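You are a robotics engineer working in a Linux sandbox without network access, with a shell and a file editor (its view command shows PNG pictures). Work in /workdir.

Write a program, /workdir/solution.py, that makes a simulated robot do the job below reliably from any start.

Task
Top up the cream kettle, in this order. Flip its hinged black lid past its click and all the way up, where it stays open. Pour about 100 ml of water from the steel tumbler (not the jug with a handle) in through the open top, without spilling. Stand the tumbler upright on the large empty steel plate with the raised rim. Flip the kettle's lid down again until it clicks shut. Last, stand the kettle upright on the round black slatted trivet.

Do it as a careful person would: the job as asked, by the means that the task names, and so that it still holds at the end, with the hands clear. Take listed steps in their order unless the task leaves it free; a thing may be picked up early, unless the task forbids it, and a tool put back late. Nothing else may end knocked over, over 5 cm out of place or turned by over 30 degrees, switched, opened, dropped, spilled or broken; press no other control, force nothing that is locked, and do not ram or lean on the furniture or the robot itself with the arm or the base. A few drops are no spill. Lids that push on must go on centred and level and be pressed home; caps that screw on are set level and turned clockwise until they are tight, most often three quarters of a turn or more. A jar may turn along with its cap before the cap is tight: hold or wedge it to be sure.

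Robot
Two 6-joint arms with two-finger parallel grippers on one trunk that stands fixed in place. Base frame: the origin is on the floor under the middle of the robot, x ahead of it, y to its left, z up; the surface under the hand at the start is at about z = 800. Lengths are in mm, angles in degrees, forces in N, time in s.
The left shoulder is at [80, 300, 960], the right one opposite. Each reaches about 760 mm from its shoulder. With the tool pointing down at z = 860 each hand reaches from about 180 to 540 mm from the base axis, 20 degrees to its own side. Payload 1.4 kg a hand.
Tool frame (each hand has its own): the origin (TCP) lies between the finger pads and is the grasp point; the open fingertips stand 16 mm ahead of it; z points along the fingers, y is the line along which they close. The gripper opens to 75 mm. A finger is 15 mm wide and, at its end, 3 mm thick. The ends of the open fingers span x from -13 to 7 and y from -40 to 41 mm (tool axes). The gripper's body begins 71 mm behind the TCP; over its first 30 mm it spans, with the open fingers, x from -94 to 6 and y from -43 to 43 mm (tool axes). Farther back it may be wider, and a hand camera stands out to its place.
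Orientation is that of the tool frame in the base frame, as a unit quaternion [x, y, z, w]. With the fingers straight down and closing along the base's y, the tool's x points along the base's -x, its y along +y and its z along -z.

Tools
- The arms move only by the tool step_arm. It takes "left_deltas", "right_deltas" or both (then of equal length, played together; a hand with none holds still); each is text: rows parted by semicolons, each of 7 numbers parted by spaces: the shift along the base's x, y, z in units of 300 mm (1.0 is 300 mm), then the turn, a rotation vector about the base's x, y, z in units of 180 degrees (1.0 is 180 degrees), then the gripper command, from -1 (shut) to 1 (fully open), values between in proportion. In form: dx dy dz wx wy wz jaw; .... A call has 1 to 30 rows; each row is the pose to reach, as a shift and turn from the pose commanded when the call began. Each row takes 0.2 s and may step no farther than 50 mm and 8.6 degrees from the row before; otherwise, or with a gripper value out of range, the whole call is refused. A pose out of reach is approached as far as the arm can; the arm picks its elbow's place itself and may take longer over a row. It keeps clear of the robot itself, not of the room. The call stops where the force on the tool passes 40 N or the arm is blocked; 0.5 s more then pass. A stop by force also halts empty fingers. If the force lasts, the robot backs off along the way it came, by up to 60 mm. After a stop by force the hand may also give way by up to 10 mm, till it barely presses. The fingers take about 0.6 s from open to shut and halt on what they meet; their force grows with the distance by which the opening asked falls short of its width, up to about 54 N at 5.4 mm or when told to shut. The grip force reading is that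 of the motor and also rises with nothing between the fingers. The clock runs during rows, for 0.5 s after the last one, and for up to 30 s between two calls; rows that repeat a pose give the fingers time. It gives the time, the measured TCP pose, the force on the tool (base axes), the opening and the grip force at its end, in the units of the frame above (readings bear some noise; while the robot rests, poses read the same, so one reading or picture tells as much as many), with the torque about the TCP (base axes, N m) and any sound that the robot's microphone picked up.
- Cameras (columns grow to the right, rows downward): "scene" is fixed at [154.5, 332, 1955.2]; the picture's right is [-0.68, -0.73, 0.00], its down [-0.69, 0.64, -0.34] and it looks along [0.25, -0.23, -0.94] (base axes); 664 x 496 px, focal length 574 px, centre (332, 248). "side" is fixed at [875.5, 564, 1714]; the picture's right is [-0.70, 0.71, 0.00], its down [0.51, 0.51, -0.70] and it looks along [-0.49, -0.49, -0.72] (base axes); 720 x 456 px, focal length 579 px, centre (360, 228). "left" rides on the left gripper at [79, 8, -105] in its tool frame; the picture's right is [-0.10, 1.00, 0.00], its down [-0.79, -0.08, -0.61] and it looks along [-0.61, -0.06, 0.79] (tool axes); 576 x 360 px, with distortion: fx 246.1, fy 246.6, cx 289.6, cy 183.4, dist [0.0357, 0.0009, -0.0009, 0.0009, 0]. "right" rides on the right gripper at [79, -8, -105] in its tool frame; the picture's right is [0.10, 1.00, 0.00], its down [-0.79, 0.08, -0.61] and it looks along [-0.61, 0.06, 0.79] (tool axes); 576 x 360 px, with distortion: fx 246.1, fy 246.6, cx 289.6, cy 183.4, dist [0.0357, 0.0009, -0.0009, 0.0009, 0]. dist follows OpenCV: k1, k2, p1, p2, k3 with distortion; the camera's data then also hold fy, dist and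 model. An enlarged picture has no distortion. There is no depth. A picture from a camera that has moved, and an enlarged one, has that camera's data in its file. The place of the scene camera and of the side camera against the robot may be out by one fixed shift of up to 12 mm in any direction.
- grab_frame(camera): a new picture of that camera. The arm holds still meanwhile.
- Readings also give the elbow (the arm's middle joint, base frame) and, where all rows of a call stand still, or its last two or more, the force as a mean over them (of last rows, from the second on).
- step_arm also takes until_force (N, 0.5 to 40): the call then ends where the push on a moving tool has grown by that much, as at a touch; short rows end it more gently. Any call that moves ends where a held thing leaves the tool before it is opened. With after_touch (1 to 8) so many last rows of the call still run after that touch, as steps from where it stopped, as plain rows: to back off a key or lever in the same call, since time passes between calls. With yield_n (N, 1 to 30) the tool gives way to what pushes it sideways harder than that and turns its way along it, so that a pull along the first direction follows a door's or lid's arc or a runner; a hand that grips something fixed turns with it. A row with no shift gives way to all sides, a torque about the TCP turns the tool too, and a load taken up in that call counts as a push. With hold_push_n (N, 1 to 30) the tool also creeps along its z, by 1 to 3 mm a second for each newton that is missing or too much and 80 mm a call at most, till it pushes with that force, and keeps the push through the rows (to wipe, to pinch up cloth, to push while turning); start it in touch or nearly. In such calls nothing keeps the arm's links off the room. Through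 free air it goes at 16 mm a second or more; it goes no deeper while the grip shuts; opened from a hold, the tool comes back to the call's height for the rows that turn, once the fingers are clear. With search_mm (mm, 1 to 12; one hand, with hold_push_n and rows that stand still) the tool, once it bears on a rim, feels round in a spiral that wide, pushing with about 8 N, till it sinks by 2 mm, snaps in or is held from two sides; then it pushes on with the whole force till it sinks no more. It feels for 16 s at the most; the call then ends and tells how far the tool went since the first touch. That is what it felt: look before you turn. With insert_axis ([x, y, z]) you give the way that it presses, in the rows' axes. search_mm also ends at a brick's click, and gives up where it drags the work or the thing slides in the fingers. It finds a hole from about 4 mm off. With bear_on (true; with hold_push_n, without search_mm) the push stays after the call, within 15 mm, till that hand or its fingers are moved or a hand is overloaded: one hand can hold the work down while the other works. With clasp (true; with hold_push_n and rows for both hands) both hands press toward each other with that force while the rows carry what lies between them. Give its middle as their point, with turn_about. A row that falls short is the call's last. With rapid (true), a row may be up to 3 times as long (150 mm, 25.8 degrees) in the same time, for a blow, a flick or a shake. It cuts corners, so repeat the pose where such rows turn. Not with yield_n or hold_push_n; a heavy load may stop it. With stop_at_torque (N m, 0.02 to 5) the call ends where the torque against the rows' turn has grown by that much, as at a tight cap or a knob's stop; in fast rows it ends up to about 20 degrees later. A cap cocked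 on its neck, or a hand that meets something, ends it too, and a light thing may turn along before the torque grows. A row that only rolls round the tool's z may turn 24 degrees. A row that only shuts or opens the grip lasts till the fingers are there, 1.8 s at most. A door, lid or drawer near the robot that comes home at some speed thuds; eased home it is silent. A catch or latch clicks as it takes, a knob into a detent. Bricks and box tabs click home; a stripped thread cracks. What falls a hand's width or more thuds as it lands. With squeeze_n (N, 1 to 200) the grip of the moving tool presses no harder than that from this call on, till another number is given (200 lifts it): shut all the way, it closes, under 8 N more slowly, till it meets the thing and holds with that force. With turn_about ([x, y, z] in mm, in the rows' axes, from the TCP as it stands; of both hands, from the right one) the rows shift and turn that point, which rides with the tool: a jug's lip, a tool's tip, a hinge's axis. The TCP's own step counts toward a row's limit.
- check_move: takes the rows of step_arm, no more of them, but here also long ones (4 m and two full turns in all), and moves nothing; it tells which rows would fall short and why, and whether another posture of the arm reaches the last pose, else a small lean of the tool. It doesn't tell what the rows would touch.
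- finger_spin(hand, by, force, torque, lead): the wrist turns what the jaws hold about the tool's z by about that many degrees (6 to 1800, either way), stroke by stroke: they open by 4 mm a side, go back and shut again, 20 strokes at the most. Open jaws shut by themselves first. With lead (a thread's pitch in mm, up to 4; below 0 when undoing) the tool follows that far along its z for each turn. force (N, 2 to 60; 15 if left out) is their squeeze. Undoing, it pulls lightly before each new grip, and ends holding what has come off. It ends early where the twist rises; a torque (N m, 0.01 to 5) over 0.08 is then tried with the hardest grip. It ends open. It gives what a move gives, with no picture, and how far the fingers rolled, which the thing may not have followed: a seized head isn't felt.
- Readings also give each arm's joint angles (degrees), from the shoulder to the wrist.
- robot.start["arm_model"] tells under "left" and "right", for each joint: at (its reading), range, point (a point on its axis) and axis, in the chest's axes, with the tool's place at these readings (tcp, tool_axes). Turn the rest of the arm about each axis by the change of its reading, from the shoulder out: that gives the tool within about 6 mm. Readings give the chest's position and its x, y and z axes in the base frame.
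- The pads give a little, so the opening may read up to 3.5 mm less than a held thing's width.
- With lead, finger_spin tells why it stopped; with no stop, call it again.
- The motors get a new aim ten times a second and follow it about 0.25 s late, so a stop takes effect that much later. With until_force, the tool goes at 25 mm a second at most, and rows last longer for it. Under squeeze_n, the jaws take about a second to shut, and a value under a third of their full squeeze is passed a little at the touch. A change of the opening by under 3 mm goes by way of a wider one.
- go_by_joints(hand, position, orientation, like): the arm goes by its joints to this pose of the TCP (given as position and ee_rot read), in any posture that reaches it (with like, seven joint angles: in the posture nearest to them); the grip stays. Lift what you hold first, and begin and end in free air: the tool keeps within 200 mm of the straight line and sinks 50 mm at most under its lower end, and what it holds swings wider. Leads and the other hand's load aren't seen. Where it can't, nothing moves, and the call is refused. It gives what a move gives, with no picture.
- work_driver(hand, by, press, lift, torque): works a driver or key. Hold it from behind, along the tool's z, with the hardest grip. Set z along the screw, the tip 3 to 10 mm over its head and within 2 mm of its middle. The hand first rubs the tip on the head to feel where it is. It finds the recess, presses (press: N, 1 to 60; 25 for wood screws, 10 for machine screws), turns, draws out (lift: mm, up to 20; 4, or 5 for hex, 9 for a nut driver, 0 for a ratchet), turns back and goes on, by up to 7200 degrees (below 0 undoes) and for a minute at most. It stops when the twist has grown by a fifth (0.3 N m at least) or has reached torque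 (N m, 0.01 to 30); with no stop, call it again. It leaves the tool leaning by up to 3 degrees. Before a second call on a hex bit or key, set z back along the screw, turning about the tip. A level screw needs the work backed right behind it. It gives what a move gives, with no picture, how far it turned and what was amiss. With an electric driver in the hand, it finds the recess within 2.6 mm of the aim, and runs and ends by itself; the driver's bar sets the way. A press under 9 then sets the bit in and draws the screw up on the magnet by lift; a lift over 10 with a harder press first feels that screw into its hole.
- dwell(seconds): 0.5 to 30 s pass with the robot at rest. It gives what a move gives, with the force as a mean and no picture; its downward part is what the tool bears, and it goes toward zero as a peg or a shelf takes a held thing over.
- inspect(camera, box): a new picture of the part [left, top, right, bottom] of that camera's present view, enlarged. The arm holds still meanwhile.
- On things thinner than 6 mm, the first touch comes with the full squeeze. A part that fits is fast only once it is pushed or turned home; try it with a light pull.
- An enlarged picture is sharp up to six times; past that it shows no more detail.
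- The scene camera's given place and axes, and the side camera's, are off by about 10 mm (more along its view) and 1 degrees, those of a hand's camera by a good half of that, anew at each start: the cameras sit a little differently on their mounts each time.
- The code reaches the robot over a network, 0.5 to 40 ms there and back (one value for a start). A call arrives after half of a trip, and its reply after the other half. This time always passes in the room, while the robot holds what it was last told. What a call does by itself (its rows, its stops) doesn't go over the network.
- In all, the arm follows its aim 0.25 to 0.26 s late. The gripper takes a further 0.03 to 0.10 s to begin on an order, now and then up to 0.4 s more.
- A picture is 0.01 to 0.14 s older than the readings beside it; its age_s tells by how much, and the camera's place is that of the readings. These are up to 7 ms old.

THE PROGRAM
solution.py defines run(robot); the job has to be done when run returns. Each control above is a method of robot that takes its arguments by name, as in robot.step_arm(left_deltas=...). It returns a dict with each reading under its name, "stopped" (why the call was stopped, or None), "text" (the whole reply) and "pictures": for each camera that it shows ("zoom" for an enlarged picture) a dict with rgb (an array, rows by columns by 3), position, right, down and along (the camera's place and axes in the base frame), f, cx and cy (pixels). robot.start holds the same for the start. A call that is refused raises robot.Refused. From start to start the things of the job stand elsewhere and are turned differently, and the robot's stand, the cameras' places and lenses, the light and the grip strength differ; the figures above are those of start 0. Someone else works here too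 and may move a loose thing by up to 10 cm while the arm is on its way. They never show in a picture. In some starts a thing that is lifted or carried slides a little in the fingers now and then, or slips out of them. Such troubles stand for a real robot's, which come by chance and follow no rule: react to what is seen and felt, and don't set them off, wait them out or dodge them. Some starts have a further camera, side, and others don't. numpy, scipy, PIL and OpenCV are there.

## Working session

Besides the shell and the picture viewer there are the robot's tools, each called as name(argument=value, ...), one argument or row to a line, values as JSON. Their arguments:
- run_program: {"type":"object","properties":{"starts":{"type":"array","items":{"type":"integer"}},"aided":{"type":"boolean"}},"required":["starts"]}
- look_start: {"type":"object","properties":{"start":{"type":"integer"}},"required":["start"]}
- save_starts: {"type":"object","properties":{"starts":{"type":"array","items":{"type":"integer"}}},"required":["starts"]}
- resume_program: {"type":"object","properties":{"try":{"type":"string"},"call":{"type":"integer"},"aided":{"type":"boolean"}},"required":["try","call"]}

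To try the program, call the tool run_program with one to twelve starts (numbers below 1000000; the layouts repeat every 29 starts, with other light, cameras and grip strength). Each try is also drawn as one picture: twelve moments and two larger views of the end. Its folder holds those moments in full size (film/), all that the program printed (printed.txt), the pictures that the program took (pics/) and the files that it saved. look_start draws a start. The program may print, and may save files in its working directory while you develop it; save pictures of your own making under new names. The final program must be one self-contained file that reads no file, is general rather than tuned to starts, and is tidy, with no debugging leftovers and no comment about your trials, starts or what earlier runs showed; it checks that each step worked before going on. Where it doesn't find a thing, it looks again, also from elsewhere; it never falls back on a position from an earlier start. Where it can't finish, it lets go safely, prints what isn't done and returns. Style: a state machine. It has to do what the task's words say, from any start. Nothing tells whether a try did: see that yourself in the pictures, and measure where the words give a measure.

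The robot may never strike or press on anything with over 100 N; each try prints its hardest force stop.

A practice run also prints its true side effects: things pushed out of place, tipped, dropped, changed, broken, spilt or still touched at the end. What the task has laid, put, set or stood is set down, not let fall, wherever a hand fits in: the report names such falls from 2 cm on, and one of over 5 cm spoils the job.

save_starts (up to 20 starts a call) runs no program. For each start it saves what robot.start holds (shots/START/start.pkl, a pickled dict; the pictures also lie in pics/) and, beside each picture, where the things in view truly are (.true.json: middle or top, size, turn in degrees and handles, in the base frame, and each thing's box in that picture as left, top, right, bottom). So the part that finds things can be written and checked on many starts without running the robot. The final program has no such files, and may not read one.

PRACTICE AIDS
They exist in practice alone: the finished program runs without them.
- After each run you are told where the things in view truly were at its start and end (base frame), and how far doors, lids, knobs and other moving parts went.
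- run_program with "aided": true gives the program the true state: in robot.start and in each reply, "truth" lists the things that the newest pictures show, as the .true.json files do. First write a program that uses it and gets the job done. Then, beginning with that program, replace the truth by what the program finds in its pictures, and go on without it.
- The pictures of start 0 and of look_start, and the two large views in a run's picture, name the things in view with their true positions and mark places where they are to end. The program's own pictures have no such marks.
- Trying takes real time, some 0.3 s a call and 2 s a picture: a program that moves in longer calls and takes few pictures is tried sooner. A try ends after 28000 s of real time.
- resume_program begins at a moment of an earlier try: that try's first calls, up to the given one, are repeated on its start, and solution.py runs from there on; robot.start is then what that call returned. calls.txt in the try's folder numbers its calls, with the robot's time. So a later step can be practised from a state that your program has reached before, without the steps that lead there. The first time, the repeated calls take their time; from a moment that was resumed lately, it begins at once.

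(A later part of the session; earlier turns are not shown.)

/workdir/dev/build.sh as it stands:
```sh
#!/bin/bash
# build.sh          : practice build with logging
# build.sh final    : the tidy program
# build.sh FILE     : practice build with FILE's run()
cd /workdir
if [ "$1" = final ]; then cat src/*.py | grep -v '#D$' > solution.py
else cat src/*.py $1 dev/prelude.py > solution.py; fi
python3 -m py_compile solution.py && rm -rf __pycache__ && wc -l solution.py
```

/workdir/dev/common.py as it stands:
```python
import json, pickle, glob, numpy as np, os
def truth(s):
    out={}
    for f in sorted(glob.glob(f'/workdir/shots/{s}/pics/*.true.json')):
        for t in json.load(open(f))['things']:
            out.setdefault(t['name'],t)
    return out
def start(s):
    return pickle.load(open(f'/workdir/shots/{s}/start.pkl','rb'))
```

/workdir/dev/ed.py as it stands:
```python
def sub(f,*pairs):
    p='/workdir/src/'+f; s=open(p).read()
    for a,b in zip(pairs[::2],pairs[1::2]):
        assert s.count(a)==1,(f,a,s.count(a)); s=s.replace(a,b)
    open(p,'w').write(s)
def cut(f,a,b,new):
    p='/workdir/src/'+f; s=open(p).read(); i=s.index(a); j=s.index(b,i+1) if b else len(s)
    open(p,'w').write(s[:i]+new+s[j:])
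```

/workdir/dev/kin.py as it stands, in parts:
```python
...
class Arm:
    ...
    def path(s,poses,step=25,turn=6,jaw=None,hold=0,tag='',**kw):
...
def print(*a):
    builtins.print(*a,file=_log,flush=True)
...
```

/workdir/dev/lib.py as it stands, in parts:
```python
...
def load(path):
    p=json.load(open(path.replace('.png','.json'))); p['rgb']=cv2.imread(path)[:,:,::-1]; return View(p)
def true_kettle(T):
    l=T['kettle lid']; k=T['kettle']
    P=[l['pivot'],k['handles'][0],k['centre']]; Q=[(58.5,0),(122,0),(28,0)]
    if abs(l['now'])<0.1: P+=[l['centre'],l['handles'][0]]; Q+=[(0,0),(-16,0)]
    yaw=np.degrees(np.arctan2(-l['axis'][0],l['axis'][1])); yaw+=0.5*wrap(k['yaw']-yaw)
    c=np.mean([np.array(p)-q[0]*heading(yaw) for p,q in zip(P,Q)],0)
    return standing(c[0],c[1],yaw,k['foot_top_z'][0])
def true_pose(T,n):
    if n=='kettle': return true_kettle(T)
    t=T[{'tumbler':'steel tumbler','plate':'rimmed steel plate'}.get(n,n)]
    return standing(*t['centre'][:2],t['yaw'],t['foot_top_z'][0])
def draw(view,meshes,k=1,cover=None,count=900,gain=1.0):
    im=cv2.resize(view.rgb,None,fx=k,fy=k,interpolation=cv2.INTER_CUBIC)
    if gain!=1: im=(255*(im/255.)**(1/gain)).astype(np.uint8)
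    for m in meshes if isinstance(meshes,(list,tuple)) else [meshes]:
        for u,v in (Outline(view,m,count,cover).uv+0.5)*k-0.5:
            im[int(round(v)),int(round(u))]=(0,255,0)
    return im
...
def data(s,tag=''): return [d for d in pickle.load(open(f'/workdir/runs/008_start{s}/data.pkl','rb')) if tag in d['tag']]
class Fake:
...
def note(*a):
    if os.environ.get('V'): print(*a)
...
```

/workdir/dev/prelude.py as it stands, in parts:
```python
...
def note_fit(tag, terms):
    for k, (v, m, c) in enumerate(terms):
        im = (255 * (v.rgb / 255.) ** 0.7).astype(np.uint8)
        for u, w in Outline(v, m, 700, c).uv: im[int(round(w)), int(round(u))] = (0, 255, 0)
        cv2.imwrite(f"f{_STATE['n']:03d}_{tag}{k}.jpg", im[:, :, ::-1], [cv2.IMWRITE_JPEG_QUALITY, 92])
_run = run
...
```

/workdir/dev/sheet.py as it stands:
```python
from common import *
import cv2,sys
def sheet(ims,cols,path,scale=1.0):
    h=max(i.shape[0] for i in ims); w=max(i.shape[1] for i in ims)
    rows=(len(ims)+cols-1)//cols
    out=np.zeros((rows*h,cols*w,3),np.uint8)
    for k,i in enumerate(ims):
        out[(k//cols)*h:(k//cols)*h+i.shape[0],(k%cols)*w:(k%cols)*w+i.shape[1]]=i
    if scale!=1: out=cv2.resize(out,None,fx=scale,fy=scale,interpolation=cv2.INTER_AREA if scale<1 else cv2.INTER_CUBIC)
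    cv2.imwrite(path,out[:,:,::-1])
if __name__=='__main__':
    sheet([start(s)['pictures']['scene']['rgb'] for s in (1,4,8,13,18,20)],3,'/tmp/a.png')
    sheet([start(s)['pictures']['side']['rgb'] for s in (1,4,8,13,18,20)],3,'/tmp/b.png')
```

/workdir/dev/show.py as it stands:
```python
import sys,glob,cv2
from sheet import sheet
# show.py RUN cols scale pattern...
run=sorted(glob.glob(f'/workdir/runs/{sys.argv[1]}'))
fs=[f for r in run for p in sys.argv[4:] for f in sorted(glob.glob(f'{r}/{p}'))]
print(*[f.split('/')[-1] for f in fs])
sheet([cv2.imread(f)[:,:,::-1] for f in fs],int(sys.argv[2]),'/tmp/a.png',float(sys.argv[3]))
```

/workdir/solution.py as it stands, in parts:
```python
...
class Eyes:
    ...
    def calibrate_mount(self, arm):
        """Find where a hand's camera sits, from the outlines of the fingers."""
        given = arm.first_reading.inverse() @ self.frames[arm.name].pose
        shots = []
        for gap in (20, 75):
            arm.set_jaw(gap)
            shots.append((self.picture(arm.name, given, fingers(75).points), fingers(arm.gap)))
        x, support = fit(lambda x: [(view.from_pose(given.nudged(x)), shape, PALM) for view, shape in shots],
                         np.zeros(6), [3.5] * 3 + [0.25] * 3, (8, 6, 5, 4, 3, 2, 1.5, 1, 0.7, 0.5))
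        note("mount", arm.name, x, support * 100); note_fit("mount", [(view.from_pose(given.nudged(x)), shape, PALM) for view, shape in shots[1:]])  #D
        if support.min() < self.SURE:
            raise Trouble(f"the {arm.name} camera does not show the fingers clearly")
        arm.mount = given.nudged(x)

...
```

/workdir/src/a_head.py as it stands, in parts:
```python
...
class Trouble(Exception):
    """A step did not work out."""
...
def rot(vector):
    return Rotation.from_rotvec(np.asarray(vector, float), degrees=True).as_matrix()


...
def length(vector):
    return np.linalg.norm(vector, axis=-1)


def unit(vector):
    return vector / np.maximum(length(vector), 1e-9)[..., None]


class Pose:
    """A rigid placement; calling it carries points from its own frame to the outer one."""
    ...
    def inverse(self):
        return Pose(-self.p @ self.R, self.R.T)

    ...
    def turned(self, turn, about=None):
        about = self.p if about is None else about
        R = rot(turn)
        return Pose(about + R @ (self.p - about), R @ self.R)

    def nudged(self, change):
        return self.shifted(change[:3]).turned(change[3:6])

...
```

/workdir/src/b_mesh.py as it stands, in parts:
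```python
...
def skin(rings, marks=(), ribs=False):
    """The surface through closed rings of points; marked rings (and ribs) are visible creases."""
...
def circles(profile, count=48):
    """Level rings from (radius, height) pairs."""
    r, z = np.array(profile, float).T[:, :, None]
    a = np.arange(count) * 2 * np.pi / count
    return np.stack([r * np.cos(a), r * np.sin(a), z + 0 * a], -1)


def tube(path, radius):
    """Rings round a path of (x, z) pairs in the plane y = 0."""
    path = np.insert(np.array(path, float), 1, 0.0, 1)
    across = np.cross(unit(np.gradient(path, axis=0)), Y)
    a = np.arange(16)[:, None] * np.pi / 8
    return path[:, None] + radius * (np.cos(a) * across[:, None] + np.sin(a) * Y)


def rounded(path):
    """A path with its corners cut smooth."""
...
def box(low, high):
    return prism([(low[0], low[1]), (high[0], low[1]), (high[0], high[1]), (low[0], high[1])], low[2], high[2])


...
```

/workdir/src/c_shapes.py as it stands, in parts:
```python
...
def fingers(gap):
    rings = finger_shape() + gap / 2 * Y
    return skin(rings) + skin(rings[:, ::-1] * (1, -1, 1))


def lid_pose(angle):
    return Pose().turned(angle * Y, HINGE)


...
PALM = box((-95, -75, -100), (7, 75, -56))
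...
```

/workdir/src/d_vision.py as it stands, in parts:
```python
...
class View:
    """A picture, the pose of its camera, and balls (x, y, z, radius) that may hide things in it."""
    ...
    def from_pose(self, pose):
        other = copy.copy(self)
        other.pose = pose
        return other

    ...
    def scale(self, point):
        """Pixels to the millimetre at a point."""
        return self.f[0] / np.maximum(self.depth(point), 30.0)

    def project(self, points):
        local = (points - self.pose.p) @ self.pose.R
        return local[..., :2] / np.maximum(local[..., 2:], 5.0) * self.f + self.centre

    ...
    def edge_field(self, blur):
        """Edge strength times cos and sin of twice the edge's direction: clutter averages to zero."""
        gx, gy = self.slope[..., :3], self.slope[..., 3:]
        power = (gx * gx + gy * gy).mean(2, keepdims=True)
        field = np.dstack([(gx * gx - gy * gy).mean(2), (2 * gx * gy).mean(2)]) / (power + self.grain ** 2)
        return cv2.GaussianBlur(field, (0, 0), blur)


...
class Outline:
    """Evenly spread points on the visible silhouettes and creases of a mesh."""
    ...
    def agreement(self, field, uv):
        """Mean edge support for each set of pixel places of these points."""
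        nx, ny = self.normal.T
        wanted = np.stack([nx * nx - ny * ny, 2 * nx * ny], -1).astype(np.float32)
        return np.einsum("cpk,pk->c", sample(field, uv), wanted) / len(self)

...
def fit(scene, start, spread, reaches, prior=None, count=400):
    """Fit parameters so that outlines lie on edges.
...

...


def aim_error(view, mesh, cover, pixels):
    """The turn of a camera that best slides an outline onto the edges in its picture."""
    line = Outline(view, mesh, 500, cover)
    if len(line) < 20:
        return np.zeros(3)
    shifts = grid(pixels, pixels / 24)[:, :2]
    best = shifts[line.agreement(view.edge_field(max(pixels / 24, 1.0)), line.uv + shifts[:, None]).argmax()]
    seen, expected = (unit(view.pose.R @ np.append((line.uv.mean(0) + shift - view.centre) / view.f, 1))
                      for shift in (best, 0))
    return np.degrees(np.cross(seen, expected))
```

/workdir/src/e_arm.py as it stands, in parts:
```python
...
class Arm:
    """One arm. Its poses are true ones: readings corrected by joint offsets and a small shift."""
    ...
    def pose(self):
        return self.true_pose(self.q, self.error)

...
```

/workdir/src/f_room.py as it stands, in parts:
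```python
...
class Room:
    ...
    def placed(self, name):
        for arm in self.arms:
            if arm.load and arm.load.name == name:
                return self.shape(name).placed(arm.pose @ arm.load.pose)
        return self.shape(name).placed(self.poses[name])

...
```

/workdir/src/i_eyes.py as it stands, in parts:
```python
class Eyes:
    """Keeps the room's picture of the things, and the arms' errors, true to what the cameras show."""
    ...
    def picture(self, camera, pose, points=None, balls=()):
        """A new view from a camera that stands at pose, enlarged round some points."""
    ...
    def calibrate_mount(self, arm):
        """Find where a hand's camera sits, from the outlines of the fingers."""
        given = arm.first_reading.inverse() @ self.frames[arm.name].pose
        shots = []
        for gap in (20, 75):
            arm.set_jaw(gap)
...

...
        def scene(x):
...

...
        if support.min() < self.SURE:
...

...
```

View /tmp/a.png

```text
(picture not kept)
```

```bash
cd /workdir/dev && python3 - <<'E'
from ed import *
sub('d_vision.py','def aim_error(','''def best_shift(terms, half):
    """The shift of some meshes, up to so many mm each way, that best lays them on the edges."""
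    step = half / 10
    shifts = np.array(list(product(np.arange(-10, 11) * step, repeat=3)))
    scores = -0.02 * length(shifts) / half
    for view, mesh, cover in terms:
        line = Outline(view, mesh, 300, cover)
        if len(line) > 20:
            field = view.edge_field(max(0.5 * step * float(np.median(view.scale(line.points))), 1.0))
            scores += line.agreement(field, view.project(line.points + shifts[:, None]))
    return shifts[scores.argmax()]


def aim_error(''')
cut('i_eyes.py','            shots.append((self.picture(arm.name, given','        if support.min() < self.SURE','''            tips = fingers(75).points
            shots.append((self.picture(arm.name, given, tips[tips[:, 2] > -40]), fingers(arm.gap), PALM))
        arm.mount = self.fit_mount(given, shots)

    def fit_mount(self, given, shots):
        def scene(x):
            return [(view.from_pose(given.nudged(x)), shape, cover) for view, shape, cover in shots]

        x, support = fit(scene, [*-best_shift(shots, 28), 0, 0, 0], [4] * 3 + [0.2] * 3,
                         (4, 3, 2, 1.5, 1, 0.7, 0.5), np.zeros(6))
        note("mount", x, support * 100); note_fit("mount", scene(x)[1:])  #D
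''')
sub('i_eyes.py','''            raise Trouble(f"the {arm.name} camera does not show the fingers clearly")
        arm.mount = given.nudged(x)''','''            raise Trouble("a hand's camera does not show the fingers clearly")
        return given.nudged(x)''')
E
cat >> lib.py <<'E'
def note_fit(*a): pass
def note_pose(*a): pass
E
cat > /tmp/t.py <<'E'
import sys; sys.path.insert(0,'/workdir/dev')
import lib
from lib import *
R=[]
lib.note=lambda *a: R.append(np.r_[a[1],a[2]])
for s in range(40):
    st=start(s)
    for h in('left','right'):
        a=Arm(Fake(st),h); v=View(st['pictures'][h]); g=a.first_reading.inverse()@v.pose
        try: Eyes.fit_mount(Eyes,g,[(v.from_pose(g),fingers(a.gap),PALM)])
        except Trouble: pass
        if s==24: print(R[-1])
R=np.array(R); print(np.sort(R[:,6])[:12],np.median(R[:,6])); G=R[R[:,6]>50]; np.set_printoptions(precision=2); print(G.mean(0),G.std(0),np.abs(G).max(0))
E
python3 /tmp/t.py; ./build.sh
```

```text
[12.1 16.3 -8.1  0.4  0.1 -0.2 84. ]
[-10.7  -0.9   3.3  -0.1  -0.    0.   63.4]
[54.  57.6 57.8 58.9 59.6 59.9 60.  60.1 61.9 62.1 62.3 62.4] 71.75532843825312
[ 0.43 -0.15 -0.25  0.   -0.04 -0.01 72.31] [5.6  3.91 6.86 0.22 0.09 0.1  8.8 ] [13.55 16.27 18.78  0.49  0.21  0.25 89.2 ]
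1457 solution.py
```

run_program(
  starts=[24],
  aided=true,
)

```text
start 24: the program crashed; ended at 147 s after 84 calls; force stops 0; side effects: spilled 5 ml, which were soaked up; picture: runs/011_start24/film.png
truly, at the start (base frame, mm): kettle lid middle [521.0, 17.0, 999.0], turned to -0.0 degrees (shut 0.0, open 82.0); steel tumbler middle [542.0, 171.0, 848.0], turned -22.0 degrees; kettle middle [520.0, -11.0, 898.0], turned -90.0 degrees; rimmed steel plate middle [450.0, 414.0, 811.0], turned -87.0 degrees; trivet middle [480.0, -210.0, 809.0], turned -90.0 degrees; kitchen scale tare button middle [629.0, -270.0, 819.0], slid to -0.0 (shut 0.0, open 2.0); spoon middle [632.0, 345.0, 809.0], turned -88.0 degrees; kettle switch middle [423.0, -35.0, 822.0], turned to -0.0 degrees (shut 0.0, open 14.0); school tiffin box lid middle [685.0, 175.0, 852.0], turned -90.0 degrees; school tiffin box middle [685.0, 175.0, 828.0], turned -90.0 degrees; kitchen scale middle [715.0, -215.0, 809.0], turned -90.0 degrees; noodle saucepan middle [699.0, 432.0, 846.0], turned -87.0 degrees; fork middle [748.0, 315.0, 811.0], turned -90.0 degrees; masala cup middle [805.0, 375.0, 811.0], turned -90.0 degrees; checked dish cloth middle [714.0, -7.0, 802.0], its own corners [[610.0, 95.0, 804.0], [612.0, -111.0, 801.0], [819.0, -107.0, 801.0], [815.0, 95.0, 801.0]], 100% lying open
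truly, at the end (base frame, mm): kettle lid middle [525.0, 15.0, 999.0], turned to -0.0 degrees (shut 0.0, open 82.0); steel tumbler middle [452.0, 414.0, 852.0], turned 2.0 degrees; kettle middle [528.0, -13.0, 898.0], turned -82.0 degrees; rimmed steel plate middle [450.0, 414.0, 811.0], turned -87.0 degrees; trivet middle [480.0, -210.0, 809.0], turned -90.0 degrees; kettle switch middle [436.0, -50.0, 822.0], turned to 0.0 degrees (shut 0.0, open 14.0); kitchen scale tare button middle [629.0, -270.0, 819.0], slid to -0.0 (shut 0.0, open 2.0); kitchen scale middle [715.0, -215.0, 809.0], turned -90.0 degrees; checked dish cloth middle [714.0, -7.0, 802.0], its own corners [[610.0, 95.0, 803.0], [612.0, -111.0, 801.0], [819.0, -107.0, 801.0], [815.0, 95.0, 801.0]], 100% lying open; school tiffin box lid middle [685.0, 175.0, 852.0], turned -90.0 degrees; blender speed dial middle [842.0, 25.0, 885.0], turned to 0.0 degrees (shut 0.0, open 120.0); school tiffin box middle [685.0, 175.0, 828.0], turned -90.0 degrees; blender jug middle [935.0, 0.0, 1053.0], turned -90.0 degrees; blender lid middle [935.0, 25.0, 1162.0], turned -90.0 degrees
truly, parts that move: kettle lid turns from 0 (shut) to 82 (open) degrees: -0 at the start, -0 to 80.8 on the way, -0 at the end; kitchen scale tare button slides from 0 (shut) to 2 (open) mm: -0 at the start, -0 to -0 on the way, -0 at the end; kettle switch turns from 0 (shut) to 14 (open) degrees: -0 at the start, -0 to -0 on the way, 0 at the end; blender speed dial turns from 0 (shut) to 120 (open) degrees: 0 at the start, 0 to 0 on the way, 0 at the end; left grocery cupboard door turns from 0 (shut) to 108 (open) degrees: 0 at the start, 0 to 0 on the way, 0 at the end
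Traceback (most recent call last):
  File "solution.py", line 1456, in run
    try: _run(_Robot(robot))
         ~~~~^^^^^^^^^^^^^^^
  File "solution.py", line 1411, in run
    Job(robot).run()
    ~~~~~~~~~~~~~~^^
  File "solution.py", line 1247, in run
    state = state()
  File "solution.py", line 1383, in shut_lid
    self.swing_lid(LID_OPEN, -12)
    ~~~~~~~~~~~~~~^^^^^^^^^^^^^^^
  File "solution.py", line 1300, in swing_lid
    self.reach(arm, "kettle", backed(way[0], STANDOFF), way[0], KNOB_GAP)
    ~~~~~~~~~~^^^^^^^^^^^^^^^^^^^^^^^^^^^^^^^^^^^^^^^^^^^^^^^^^^^^^^^^^^^
  File "solution.py", line 1264, in reach
    self.eyes.sight(arm, name)
    ~~~~~~~~~~~~~~~^^^^^^^^^^^
  File "solution.py", line 1179, in sight
    raise Trouble(f"the {name} is not where it was")
<run_path>.Trouble: the kettle is not where it was
```

```bash
cd /workdir && cut -c1-260 runs/011_start24/log.txt | sed 's/  */ /g' | tail -n +20
```

```text
[11 17s] mount [12.1 16.6 -8.3 0.4 0.1 -0.1] [94.8 97.5]
[12 22s] mv l [ 406.3 228.6 1060. ] e [ 0.1 -0.4 0. ] [ 0.3 0. -0.2] F [-2.5 -0.4 -2.5] gap 75.1 w 
[14 27s] mv l [ 316.3 144.7 1059.6] e [ 0.2 1.3 -0.4] [ 0.4 -0.1 0.1] F [-2. 1. -2.4] gap 75.1 w 
[16 30s] mv l [ 284.1 57. 1061.3] e [-0.1 -0.6 1.3] [-0.4 -0.2 0. ] F [ 0.7 -0.5 1.8] gap 75.1 w 
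[17 30s] rough [ 1.2 1.2 -0.7 1.3 2.3 -0.5 0. 0. 0. ] [np.float64(0.78), np.float64(0.76), np.float64(0.73)]
[17 30s] fit_arm left ['kettle'] [ 1.3 0.9 -0.1 0.9 2.3 0.1 -0.1 0.4 0.3] [60. 54.7 46.1]
[17 30s] fit_arm left ['kettle', 'tumbler', 'plate', 'trivet'] [ 1.4 0.6 0.4 0.4 2.4 0.3 -0.3 0.6 -0.2] [58.1 66.4 54.8]
[18 34s] mv l [ 244.5 301.6 1079.4] e [-0.5 1.6 -0.6] [ 0.1 -0.3 0. ] F [-0.2 -2.6 1.8] gap 75.1 w 
[19 36s] mv r [ 243.7 -299.4 1079.6] e [-1.3 0.6 -0.4] [ 0.5 -0.2 -0. ] F [ 0.9 -0.8 1.8] gap 20.4 w 
[21 38s] mv r [ 244.2 -299.7 1079. ] e [-0.8 0.3 -1. ] [ 0.6 -0.1 -0.1] F [-0.3 -0.2 0.9] gap 74.8 w 
[22 38s] mount [-10.8 -0.7 4.2 -0. -0.1 0. ] [95.2 97.5]
[23 43s] mv r [ 418.5 -198.3 1060.8] e [0.5 0.3 0.8] [ 0.1 -0.5 0.1] F [-2.9 -0.3 -1.6] gap 74.8 w 
[25 47s] mv r [ 323.3 -117.5 1059.9] e [-0.1 0.7 -0.1] [-0.1 0.2 0.2] F [-1.4 -3. -2.2] gap 74.8 w 
[27 51s] mv r [ 286.2 -37.4 1058. ] e [-0.5 -3.2 -2. ] [-0.6 0.1 -0.1] F [0.7 0. 1.2] gap 74.8 w 
[28 51s] rough [-1.5 2.5 -1.9 4.4 -0. 1.3 0. 0. 0. ] [np.float64(0.79), np.float64(0.77), np.float64(0.59)]
[28 51s] fit_arm right ['kettle'] [-1.6 1.3 0.3 2.6 -0.3 0.5 0.7 -0.1 0.8] [51.6 52.3 48.5]
[28 51s] fit_arm right ['kettle', 'tumbler', 'plate', 'trivet'] [-2.1 0.1 2.2 1.1 -0.6 -0.3 -0.1 -0.8 -0.1] [38.1 55.5 43.9]
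[29 55s] mv r [ 245. -298. 1083.] e [0. 2. 3.] [ 0.5 -0.6 0.4] F [0.4 1.8 2.9] gap 74.8 w 
[29 55s] ===== open_lid
[29 55s] plan swing the lid right 0 margin 27 clear [27, 47, 50, 41, 50, 50] az/pitch [(25, 38), (63, -5)]
[30 59s] mv r [ 468. 7.8 1069.4] e [ 0. -2.1 0.9] [ 0. 0.3 -0.2] F [-4.5 -4.7 -3.3] gap 74.8 w 
[31 59s] fit_arm right ['kettle'] [-2.1 0.1 2.2 1.1 -0.6 -0.3 -0.8 2. -0.5] [45.9]
[32 61s] mv r [ 482.6 17.5 1055. ] e [ 0.7 1.2 -1.5] [-0.2 0.2 -0.1] F [-5. -3.1 -3.1] gap 55.8 w 
[33 62s] mv r [ 482.5 17. 1053.6] e [ 0.6 0.7 -3. ] [-0.3 0.3 -0.2] F [-0.6 0.4 -1. ] gap 55.8 w 
[34 63s] mv r [ 482.7 16.7 1053.7] e [ 0.8 0.4 -2.9] [0.2 0.1 0.2] F [3.2 3.7 1.9] gap 55.8 w 
[35 64s] mv r [ 481.2 15.8 1057.3] e [-0.8 -0.5 0.7] [-0. -0.2 0.1] F [-0.2 -1.2 -2.5] gap 55.8 w 
[36 66s] mv r [ 512.6 30.9 1035.6] e [-1.9 -0.3 7. ] [ 0.4 -0.6 -0.2] F [-5.9 -3.7 -2.4] gap 55.8 w 
[37 67s] mv r [ 516.4 31.9 1031. ] e [1.9 0.7 2.5] [ 0.2 -0.1 0.1] F [-3.5 -1.9 -2.3] gap 55.8 w 
[38 68s] mv r [ 515. 31.3 1024.6] e [ 0.5 0. -3.9] [-0.3 0.2 -0.1] F [1.1 1.9 0.8] gap 55.8 w 
[39 72s] mv r [ 518.5 26.2 1023.9] e [ 4. -5.1 -4.7] [-0.9 -0.5 -1. ] F [1.9 0.7 1.3] gap 23.1 w 
[40 78s] mv r [ 520.1 -66.3 1076.9] e [ 3.6 -0.6 2.8] [ 0.1 -0.6 -1.6] F [ 0.7 -0.1 3.1] gap 23.1 w 
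[41 80s] mv r [ 520. -67.4 1076.6] e [ 3.6 -1.8 2.5] [ 1. -0.5 -1.5] F [-0.3 -1.3 1.8] gap 23.1 w 
[41 80s] swung kettle [520.9 18.2 800. -90.3 0. ] TRUE [524. 14.8 800. -82. 0. 80.8]
[42 81s] mv r [ 515.5 -66.2 1075.9] e [-0.9 -0.6 1.8] [ 0.6 -0.7 -0.1] F [-0.2 -0.9 2.5] gap 56.1 w 
[43 83s] mv r [ 483.4 -117. 1061.3] e [-2.4 6.2 -4.9] [0.5 0.9 1. ] F [ 3.9 0.3 -1.1] gap 56.1 w 
[44 88s] mv r [ 243.6 -299.8 1084. ] e [-1.4 0.2 4. ] [-0.8 0.4 0.5] F [ 0.5 -0.7 -1.4] gap 56.1 w 
[45 88s] measure kettle [524.5 17.6 800. -88.7 0. ] sup 0.57 share 1.0 TRUE [524. 14.8 800. -82. 0. 74.6]
[45 88s] ===== take_tumbler
[46 88s] measure tumbler [542.7 170.5 800. 1.3 0. ] sup 0.99 share 1.0 TRUE [542. 171. 800. -22. 0.]
[46 88s] plan take the tumbler left 2 margin 41 clear [36, 30, 31] az/pitch [(-31, 32), (-31, 32)]
[47 92s] mv l [487.8 202.7 860.5] e [ 0.8 -1.3 0.5] [ 0.2 -0. -0. ] F [-3.5 0.8 1.4] gap 75.1 w 
[48 92s] fit_arm left ['tumbler'] [ 1.4 0.6 0.4 0.4 2.4 0.3 2.3 -0.5 2.3] [85.7]
[49 94s] mv l [504.3 194.1 857.1] e [0.6 0.2 0.1] [-0.1 -0.2 -0.2] F [-6. 1.5 1.2] gap 75.1 w 
[50 96s] mv l [543.3 170. 850.6] e [ 0.6 -0.5 0.6] [ 0.2 -0.1 0.2] F [-3.6 1.8 0.3] gap 75.1 w 
[50 96s] reached tumbler [542.7 170.5 800. 1.3 0. ] TRUE [542. 171. 800. -23. 0.]
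[51 97s] mv l [543.3 169.7 850.6] e [ 0.6 -0.8 0.6] [0.3 0.2 0.4] F [-3. 0.8 0.4] gap 74.1 w 
[51 97s] gripped tumbler [542.7 170.5 800. 1.3 0. ] TRUE [542. 171. 800. -22. 0.]
[52 99s] mv l [541.5 170.7 885.8] e [-1.8 1. -4.8] [0.3 0.9 0.2] F [-0.1 0. -5.4] gap 74.1 w 2.2
[52 99s] weigh 2.87
[53 100s] mv l [547.3 168.2 894.6] e [ 4. -1.5 4. ] [-0.7 -1.2 -0.3] F [ 2.1 -0.4 -5.1] gap 74.1 w 2.87
[54 101s] mv l [540.1 170.2 887.5] e [-3.2 0.5 -3. ] [0.1 1.2 0.1] F [ 3.6 -0.8 -4.8] gap 74.1 w 2.87
[55 102s] mv l [546.9 170.3 893.6] e [3.6 0.6 3. ] [ 0.2 -1.1 0.3] F [ 3.1 -0.2 -2.7] gap 74.1 w 2.87
[57 102s] see_load tumbler [546.5 172.3 842.8 1.9 1.7] [-1.4 0.9 -0.8 0.7 -0.3 -0.1 -0.6 0.2 -0.1] [95.7 74.9] TRUE [545. 171. 841. -22. 1.]
[57 102s] ===== pour
[57 102s] plan pour left 6 margin 37 clear [29, 22, 19, 21] az/pitch [(-41, 35), (-16, 19)]
[58 107s] mv l [ 573.5 62.3 1087. ] e [-1.3 -1.2 6.2] [ 0. -0.9 0. ] F [-4.7 2.7 -3.7] gap 74.1 w 2.87
[60 107s] see_load tumbler [ 589.6 76.9 1041.1 -30.8 25.1] [ 0.1 -0.3 -0.1 -1.6 -0.5 -0.7 0.4 -0.2 0.1] [66.2 81.5] TRUE [ 569. 64. 1022. -52. 25.]
[61 110s] mv l [ 574.9 66.5 1059. ] e [-2.4 0.3 -9.1] [0.4 1.1 0.5] F [ 6.2 -2.3 -0.2] gap 73.4 w 2.87
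[62 111s] mv l [ 576.8 67.8 1071. ] e [-0.5 1.6 2.9] [-0. -0.1 0.1] F [-6.2 3.3 -6. ] gap 73.4 w 2.87
[63 112s] mv l [ 578.3 63.7 1072. ] e [ 1. -2.5 3.9] [-0.4 -1.1 -0.2] F [0. 1.3 0.7] gap 73.4 w 2.87
[64 113s] mv l [ 574.3 68.4 1063.9] e [-3. 2.2 -4.2] [ 0.5 1.2 -0. ] F [-5.6 2.2 -4.7] gap 73.4 w 2.87
[65 119s] mv l [ 581. 65.6 1060.8] e [ 3.6 -0.7 5.5] [-0.6 -1.1 0.5] F [ 4.9 -2.9 0. ] gap 73.4 w 2.87
[68 121s] see_load tumbler [ 613.1 98.9 1039.8 -38.4 65. ] [-1. 1.1 0.3 -1.5 -0.9 -0.3 1.6 1.5 0.1] [87.7 87.6] TRUE [579. 68. 997. -50. 65.]
[69 125s] mv l [ 575.9 63.1 1082.1] e [0.3 0.5 1.3] [-0.2 -0.6 -0.9] F [-4.7 2.2 -4.4] gap 73.4 w 2.87
[69 125s] ===== place_tumbler
[70 125s] measure plate [450.8 413.8 800. -0.6 0. ] sup 0.94 share 1.0 TRUE [450. 414. 800. -87. 0.]
[71 130s] mv l [456.3 416.2 896.4] e [ 2.6 2.4 -4.3] [-0.7 -0.8 -1.4] F [-0.4 -0.1 0.7] gap 73.4 w 2.87 !! {'heard': 'click'}
[73 130s] see_load tumbler [458.2 414.2 841. 28.3 1.2] [ 4.8 -1.1 -4.7 -0.4 0.7 -0.4 -1.6 -0.8 -0.2] [91.7 71. ] TRUE [458. 415. 846. 1. 2.]
[74 132s] mv l [450.6 414.5 874.6] e [ 1.6 -0.1 0.2] [ 0. -0.1 0.1] F [0.1 0.6 1.2] gap 73.4 w 2.87
[75 133s] mv l [448.7 414.3 860.1] e [-0.3 -0.3 -0.4] [-0.2 0.1 0. ] F [-0.5 -0.7 0.1] gap 73.4 w 2.87
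[76 135s] mv l [446.9 414.6 853.4] e [-2. -0.1 -1. ] [-0.3 0.7 0.2] F [-0.6 0.1 4. ] gap 73.4 w 0.0
[77 136s] mv l [451.8 415.8 852.8] e [2.9 1.1 6.4] [ 0.3 -1. 0. ] F [-0.4 -1.3 6.1] gap 73.4 w 0.0
[77 136s] set down tumbler [454.7 415.3 797.4 30.1 1. ] TRUE [452. 414. 804. 2. 0.]
[78 137s] mv l [447. 413.8 845.7] e [-2. -0.8 -0.7] [-0.5 0.9 -0.1] F [-0.6 -0.5 2.8] gap 75.1 w 
[79 139s] mv l [376.5 415.3 845.8] e [-5.6 -2.5 -9.9] [-0.3 1.9 0.7] F [ 3.5 0.5 -1.4] gap 75.1 w 
[80 142s] mv l [ 246.2 300.4 1081.4] e [1.2 0.4 1.4] [-0. -0.6 -0.5] F [ 0.8 2.2 -2.7] gap 75.1 w 
[81 142s] measure tumbler [452.9 413.1 805. 30.2 0. ] sup 0.94 share 1.0 TRUE [452. 414. 804. 2. 0.]
[81 142s] ===== shut_lid
[82 142s] measure kettle [524.5 16.9 800. -81.7 0. ] sup 0.53 share 1.0 TRUE [524. 14.8 800. -82. 0. -0. ]
[82 142s] plan swing the lid right 0 margin 26 clear [42, 50, 47, 28, 50, 50] az/pitch [(55, -5), (24, 38)]
[83 147s] mv r [ 494.2 -116.3 1070.6] e [ 1.4 -1.6 1.5] [ 0.3 -0.1 -0.4] F [-4.8 -1.5 0.6] gap 75.1 w 
[84 147s] fit_arm right ['kettle'] [-2.1 0.1 2.2 1.1 -0.6 -0.3 -0.6 -0.1 -0.2] [17.9]
[84 147s] END cpu 16.3
```

```bash
cd /workdir/dev && cat >> lib.py <<'E'
def records(path):
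    out=[]; f=open(path,'rb')
    while True:
        try: out.append(pickle.load(f))
        except EOFError: return out
def things(r):
    t=r.get('truth') or []; return {x['name']:x for x in (t['things'] if isinstance(t,dict) else t)}
E
python3 - <<'E'
from lib import *
print([(n,r.get('time'),things(r)['kettle lid']['now'],things(r)['kettle']['yaw']) for n,c,kw,r in records('../runs/011_start24/replies.pkl') if 38<=n<=71 and 'kettle lid' in things(r) and c=='step_arm'])
E
python3 show.py 011_start24 3 0.7 'f028_arm1*' 'f031*' 'f045*' 'f046*' 'f068*'
```

```text
[(38, 68.5, -0.0, -90.0), (39, 71.8, -0.0, -89.0), (40, 78.4, 80.0, -82.0), (41, 80.0, 80.8, -82.0), (42, 81.4, 77.6, -82.0), (43, 83.3, 74.6, -82.0), (44, 88.0, 74.6, -82.0), (47, 92.1, 74.6, -82.0), (49, 93.6, 74.6, -82.0), (50, 95.5, 74.6, -82.0), (51, 96.9, 74.6, -82.0), (52, 98.8, 74.6, -82.0), (53, 99.9, 74.6, -82.0), (54, 101.1, 74.6, -82.0), (55, 102.2, 74.6, -82.0), (58, 107.2, 74.6, -82.0), (61, 109.5, 74.6, -82.0), (62, 110.8, 74.6, -82.0), (63, 111.9, 74.6, -82.0), (64, 113.0, 74.6, -82.0), (65, 118.8, 74.5, -82.0), (69, 125.3, 74.2, -82.0), (71, 129.9, -0.0, -82.0)]
f028_arm1.jpg f031_arm0.jpg f045_kettle0.jpg f046_tumbler0.jpg f068_load0.jpg f068_load1.jpg
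```

View /tmp/a.png

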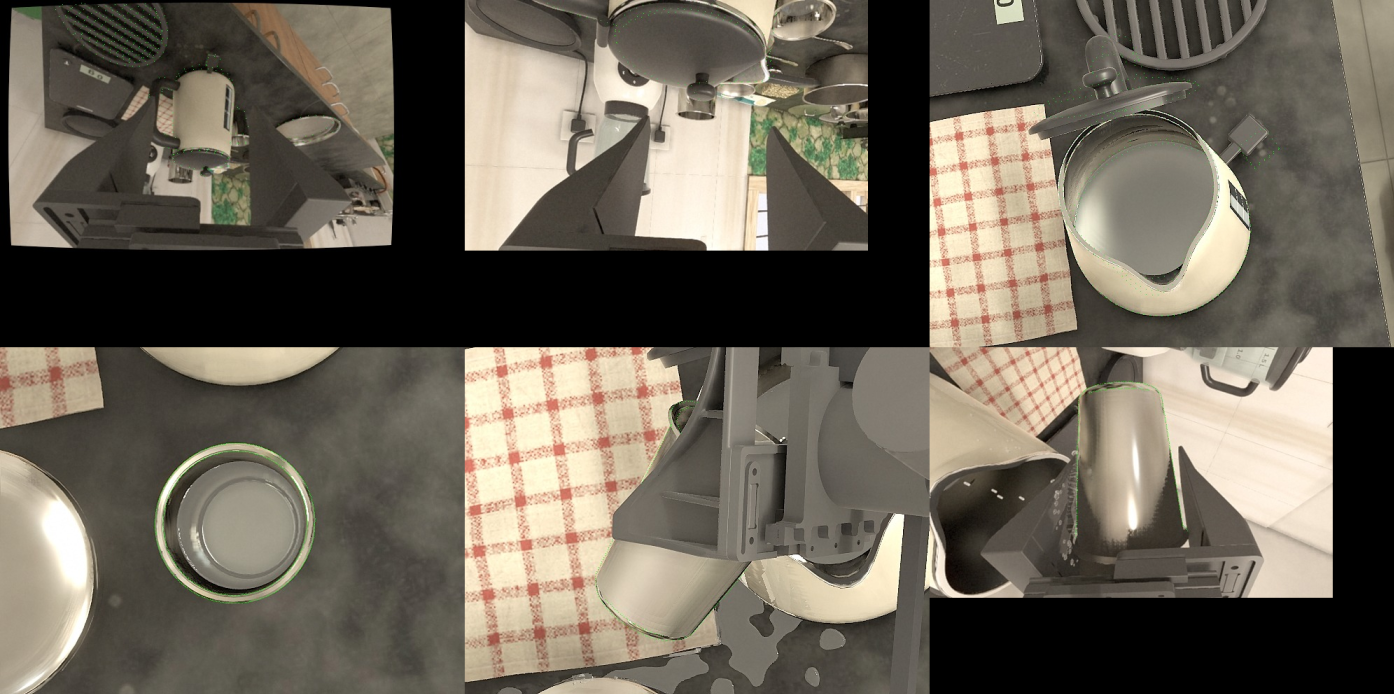

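```bash
cd /workdir/dev && sed -i 's/\.jpg", im\[:, :, ::-1\], \[cv2.IMWRITE_JPEG_QUALITY, 92\])/.png", im[:, :, ::-1])/; s/Outline(v, m, 700, c)/Outline(v, m, 1000, c)/' prelude.py && python3 - <<'E'
from lib import *
d='../runs/011_start24/'
def boost(im):
    im=im.copy(); g=(im[...,1].astype(int)-np.maximum(im[...,0],im[...,2]))>14; im[g]=(im[g]*0.6+np.array([0,100,0])).astype(np.uint8); return im
a=cv2.imread(d+'f031_arm0.jpg')[:170,180:470,::-1]; b=cv2.imread(d+'f028_arm1.jpg')[70:250,200:360,::-1]
sheet([cv2.resize(a,None,fx=2.3,fy=2.3,interpolation=cv2.INTER_CUBIC),cv2.resize(b,None,fx=2.3,fy=2.3,interpolation=cv2.INTER_CUBIC)],2,'/tmp/a.png')
E
```

```text
(no output)
```

View /tmp/a.png

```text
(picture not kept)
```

```bash
cd /workdir/dev && cat >> lib.py <<'E'
def run_data(run):
    """call number -> dict(call, kw, reply, picture path, last readings, truth so far)"""
    d=sorted(_g.glob(f'/workdir/runs/{run}*'))[-1]; pics=[p for p in sorted(_g.glob(d+'/pics/*.png')) if '/000_' not in p]; out={}; T={}; last=None
    for n,c,kw,r in records(d+'/replies.pkl'):
        T={**T,**things(r)}
        if 'left_position' in r: last=r
        out[n]=dict(call=c,kw=kw,reply=r,read=last,truth=T,pic=pics.pop(0) if c in('grab_frame','inspect') and pics else None)
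    return out
def read_pose(r,h): return Pose(r[h+'_position'],Rotation.from_quat(r[h+'_ee_rot']).as_matrix())
E
cat > shape_k2.py <<'E'
from lib import *
P0=dict(rb=78,zb=15,r1=78,r2=77.2,r25=73.6,r3=68.9,r35=64.2,r4=59.1,z4=192.5,sp=22.8,sw=20,sz=150,rl=58,zl=198.5,zl1=201,zl2=204.5,zl3=206.5,cut=45,kx=-16,kr=12,kz0=217,kz1=228.4,hr=11.7,
 h0=178,h1x=100,h1z=181,h2x=120,h2z=165,h3x=121,h4x=124,h4z=61,h5x=104,h5z=43,h6=41,swx=124.3,swx0=96,swy=11.5,swa=-61.7,wa=-90,ww=11,w0=45,w1=150,br=5,bl=18)
_c={}
def kettle(x,lid=0):
    key=(*x,lid)
    if key in _c: return _c[key]
    g=type('P',(),dict(zip(P0,x))); rad=lambda z: np.interp(z,[g.zb,35,70,110,150,g.z4],[g.r1,g.r2,g.r25,g.r3,g.r35,g.r4])
    zs=np.array([g.zb,35,70,110,150,165,178,187,g.z4])
    prof=[(g.rb,0)]+list(zip(rad(zs),zs))+[(g.r4,196),(g.r4-3.5,196),(g.r4-2,184)]
    R=circles(prof,72); off=180-np.abs(np.degrees(np.arctan2(R[...,1],R[...,0])))
    R[...,:2]+=unit(R[...,:2])*(g.sp*np.exp(-(off/g.sw)**2)*np.clip((R[...,2]-g.sz)/(196-g.sz),0,1)**2)[...,None]
    m=skin(R,(1,9))
    m+=skin(tube(rounded([(57,g.h0),(g.h1x,g.h1z),(g.h2x,g.h2z),(g.h3x,113),(g.h4x,g.h4z),(g.h5x,g.h5z),(72,g.h6)]),g.hr))
    m+=box((g.swx0,-g.swy,19),(g.swx,g.swy,26)).placed(Pose(R=rot(g.swa*Z)))
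    W=np.array([(rad(g.w0)+.6,-g.ww,g.w0),(rad(g.w0)+.6,g.ww,g.w0),(rad(g.w1)+.6,g.ww,g.w1),(rad(g.w1)+.6,-g.ww,g.w1)])
    m+=skin(np.array([W,0*W+W.mean(0)]),(0,)).placed(Pose(R=rot(g.wa*Z)))
    L=circles([(0,g.zl),(g.rl,g.zl),(g.rl-1,g.zl1),(40,g.zl2),(20,g.zl3),(0,g.zl3+.5)]); L[...,0]=np.maximum(L[...,0],-g.cut)
    K=circles([(5,205),(5,g.kz0),(g.kr-2,g.kz0+0.5),(g.kr,g.kz0+3),(g.kr,g.kz1-4),(g.kr-3,g.kz1-1),(0,g.kz1)],24)+g.kx*X
    _c[key]=m+(skin(L)+skin(K)).placed(lid_pose(lid)); return _c[key]
G=[]
F,C=pickle.load(open('fingers.pkl','rb')); HE=pickle.load(open('hand_err.pkl','rb')); i=0
for s in (4,9,22,38):
    K=true_kettle(truth(s)).inverse()
    for d in data(s,'e:kettle'): v=View(d['pic']); G.append([v.from_pose(K@v.pose),0,None,100])
    for h in('left','right'):
        for d in data(s,h+':kzoom')[1:4]:
            v=View(d['pic']); t=read_pose(d['read'],h); m=(t.inverse()@v.pose).nudged(C[i])
            e=[x for x in HE if x[0]==s and x[1]==h and length(x[3]-t.p)<.01][0][5]
            G.append([v.from_pose(K@t.nudged(e)@m),0,(fingers(75)+PALM).placed(m.inverse()),12])
        i+=1
D=run_data('011')
for n,lid in((31,0),(84,0),(45,74.6),(4,0),(82,0)):
    v=load(D[n]['pic']); K=true_kettle(D[n]['truth']).inverse()
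    if n in(31,84):
        t=read_pose(D[n]['read'],'right'); m=(t.inverse()@v.pose).nudged(np.array([-10.8,-.7,4.2,0,-.1,0])); a=Arm(Fake(D[n]['read']),'right'); t=a.true_pose(a.q,np.r_[-1.5,2.5,-1.9,4.4,0,1.3,0,0,0])
        G.append([v.from_pose(K@t@m),lid,(fingers(75)+PALM).placed(m.inverse()),24])
    else: G.append([v.from_pose(K@v.pose.nudged(np.array([-7.6,4.3,-23.3,.3,.9,-.4]))),lid,None,24])
x=np.array(list(P0.values()),float)
for g in G: g[0]=g[0].from_pose(g[0].pose.turned(aim_error(g[0],kettle(x,g[1]),g[2] and g[2].placed(g[0].pose),g[3])))
term=lambda g,x,c=np.zeros(6):(g[0].from_pose(g[0].pose.nudged(c)),kettle(x,g[1]),g[2] and g[2].placed(g[0].pose.nudged(c)))
pr=x.copy()
for it in range(6):
    for g in G:
        c,_=fit(lambda c:[term(g,x,c)],np.zeros(6),[5]*3+[1]*3,(4,3,2,1.5) if it<2 else (1.5,1),count=700); g[0]=term(g,x,c)[0]
    x,sc=fit(lambda x:[term(g,x) for g in G],x,[.3 if k in('r1','kx') else 2 for k in P0],(6,3) if it<2 else (1.5,1),pr,count=900); _c.clear()
    print(round(sc.mean(),3),end=' ')
print({k:round(float(v),1) for k,v in zip(P0,x)},(sc*100).round())
sheet([draw(*term(G[i],x)[:2],cover=term(G[i],x)[2],count=1500,gain=1.4) for i in (1,-5,-3,4)],2,'/tmp/a.png',0.9)
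E
python3 shape_k2.py
```

```text
0.895 0.903 0.812 0.815 0.818 0.818 {'rb': 70.4, 'zb': 16.4, 'r1': 78.6, 'r2': 77.6, 'r25': 73.6, 'r3': 69.2, 'r35': 64.6, 'r4': 59.2, 'z4': 192.9, 'sp': 21.3, 'sw': 17.9, 'sz': 149.0, 'rl': 59.0, 'zl': 196.9, 'zl1': 200.9, 'zl2': 205.5, 'zl3': 209.2, 'cut': 42.9, 'kx': -15.3, 'kr': 11.7, 'kz0': 218.2, 'kz1': 227.5, 'hr': 11.4, 'h0': 176.7, 'h1x': 100.9, 'h1z': 182.2, 'h2x': 120.9, 'h2z': 165.5, 'h3x': 122.6, 'h4x': 127.4, 'h4z': 59.8, 'h5x': 104.8, 'h5z': 42.3, 'h6': 35.8, 'swx': 125.7, 'swx0': 97.4, 'swy': 12.0, 'swa': -60.2, 'wa': -96.9, 'ww': 5.9, 'w0': 44.9, 'w1': 145.6, 'br': 5.0, 'bl': 18.0} [72. 84. 74. 83. 99. 83. 79. 83. 86. 80. 81. 82. 81. 83. 81. 93. 83. 81. 77. 78. 80. 78. 84. 80. 85. 88. 85. 81. 87. 83. 78. 85. 77. 70. 68. 88. 87.]
```

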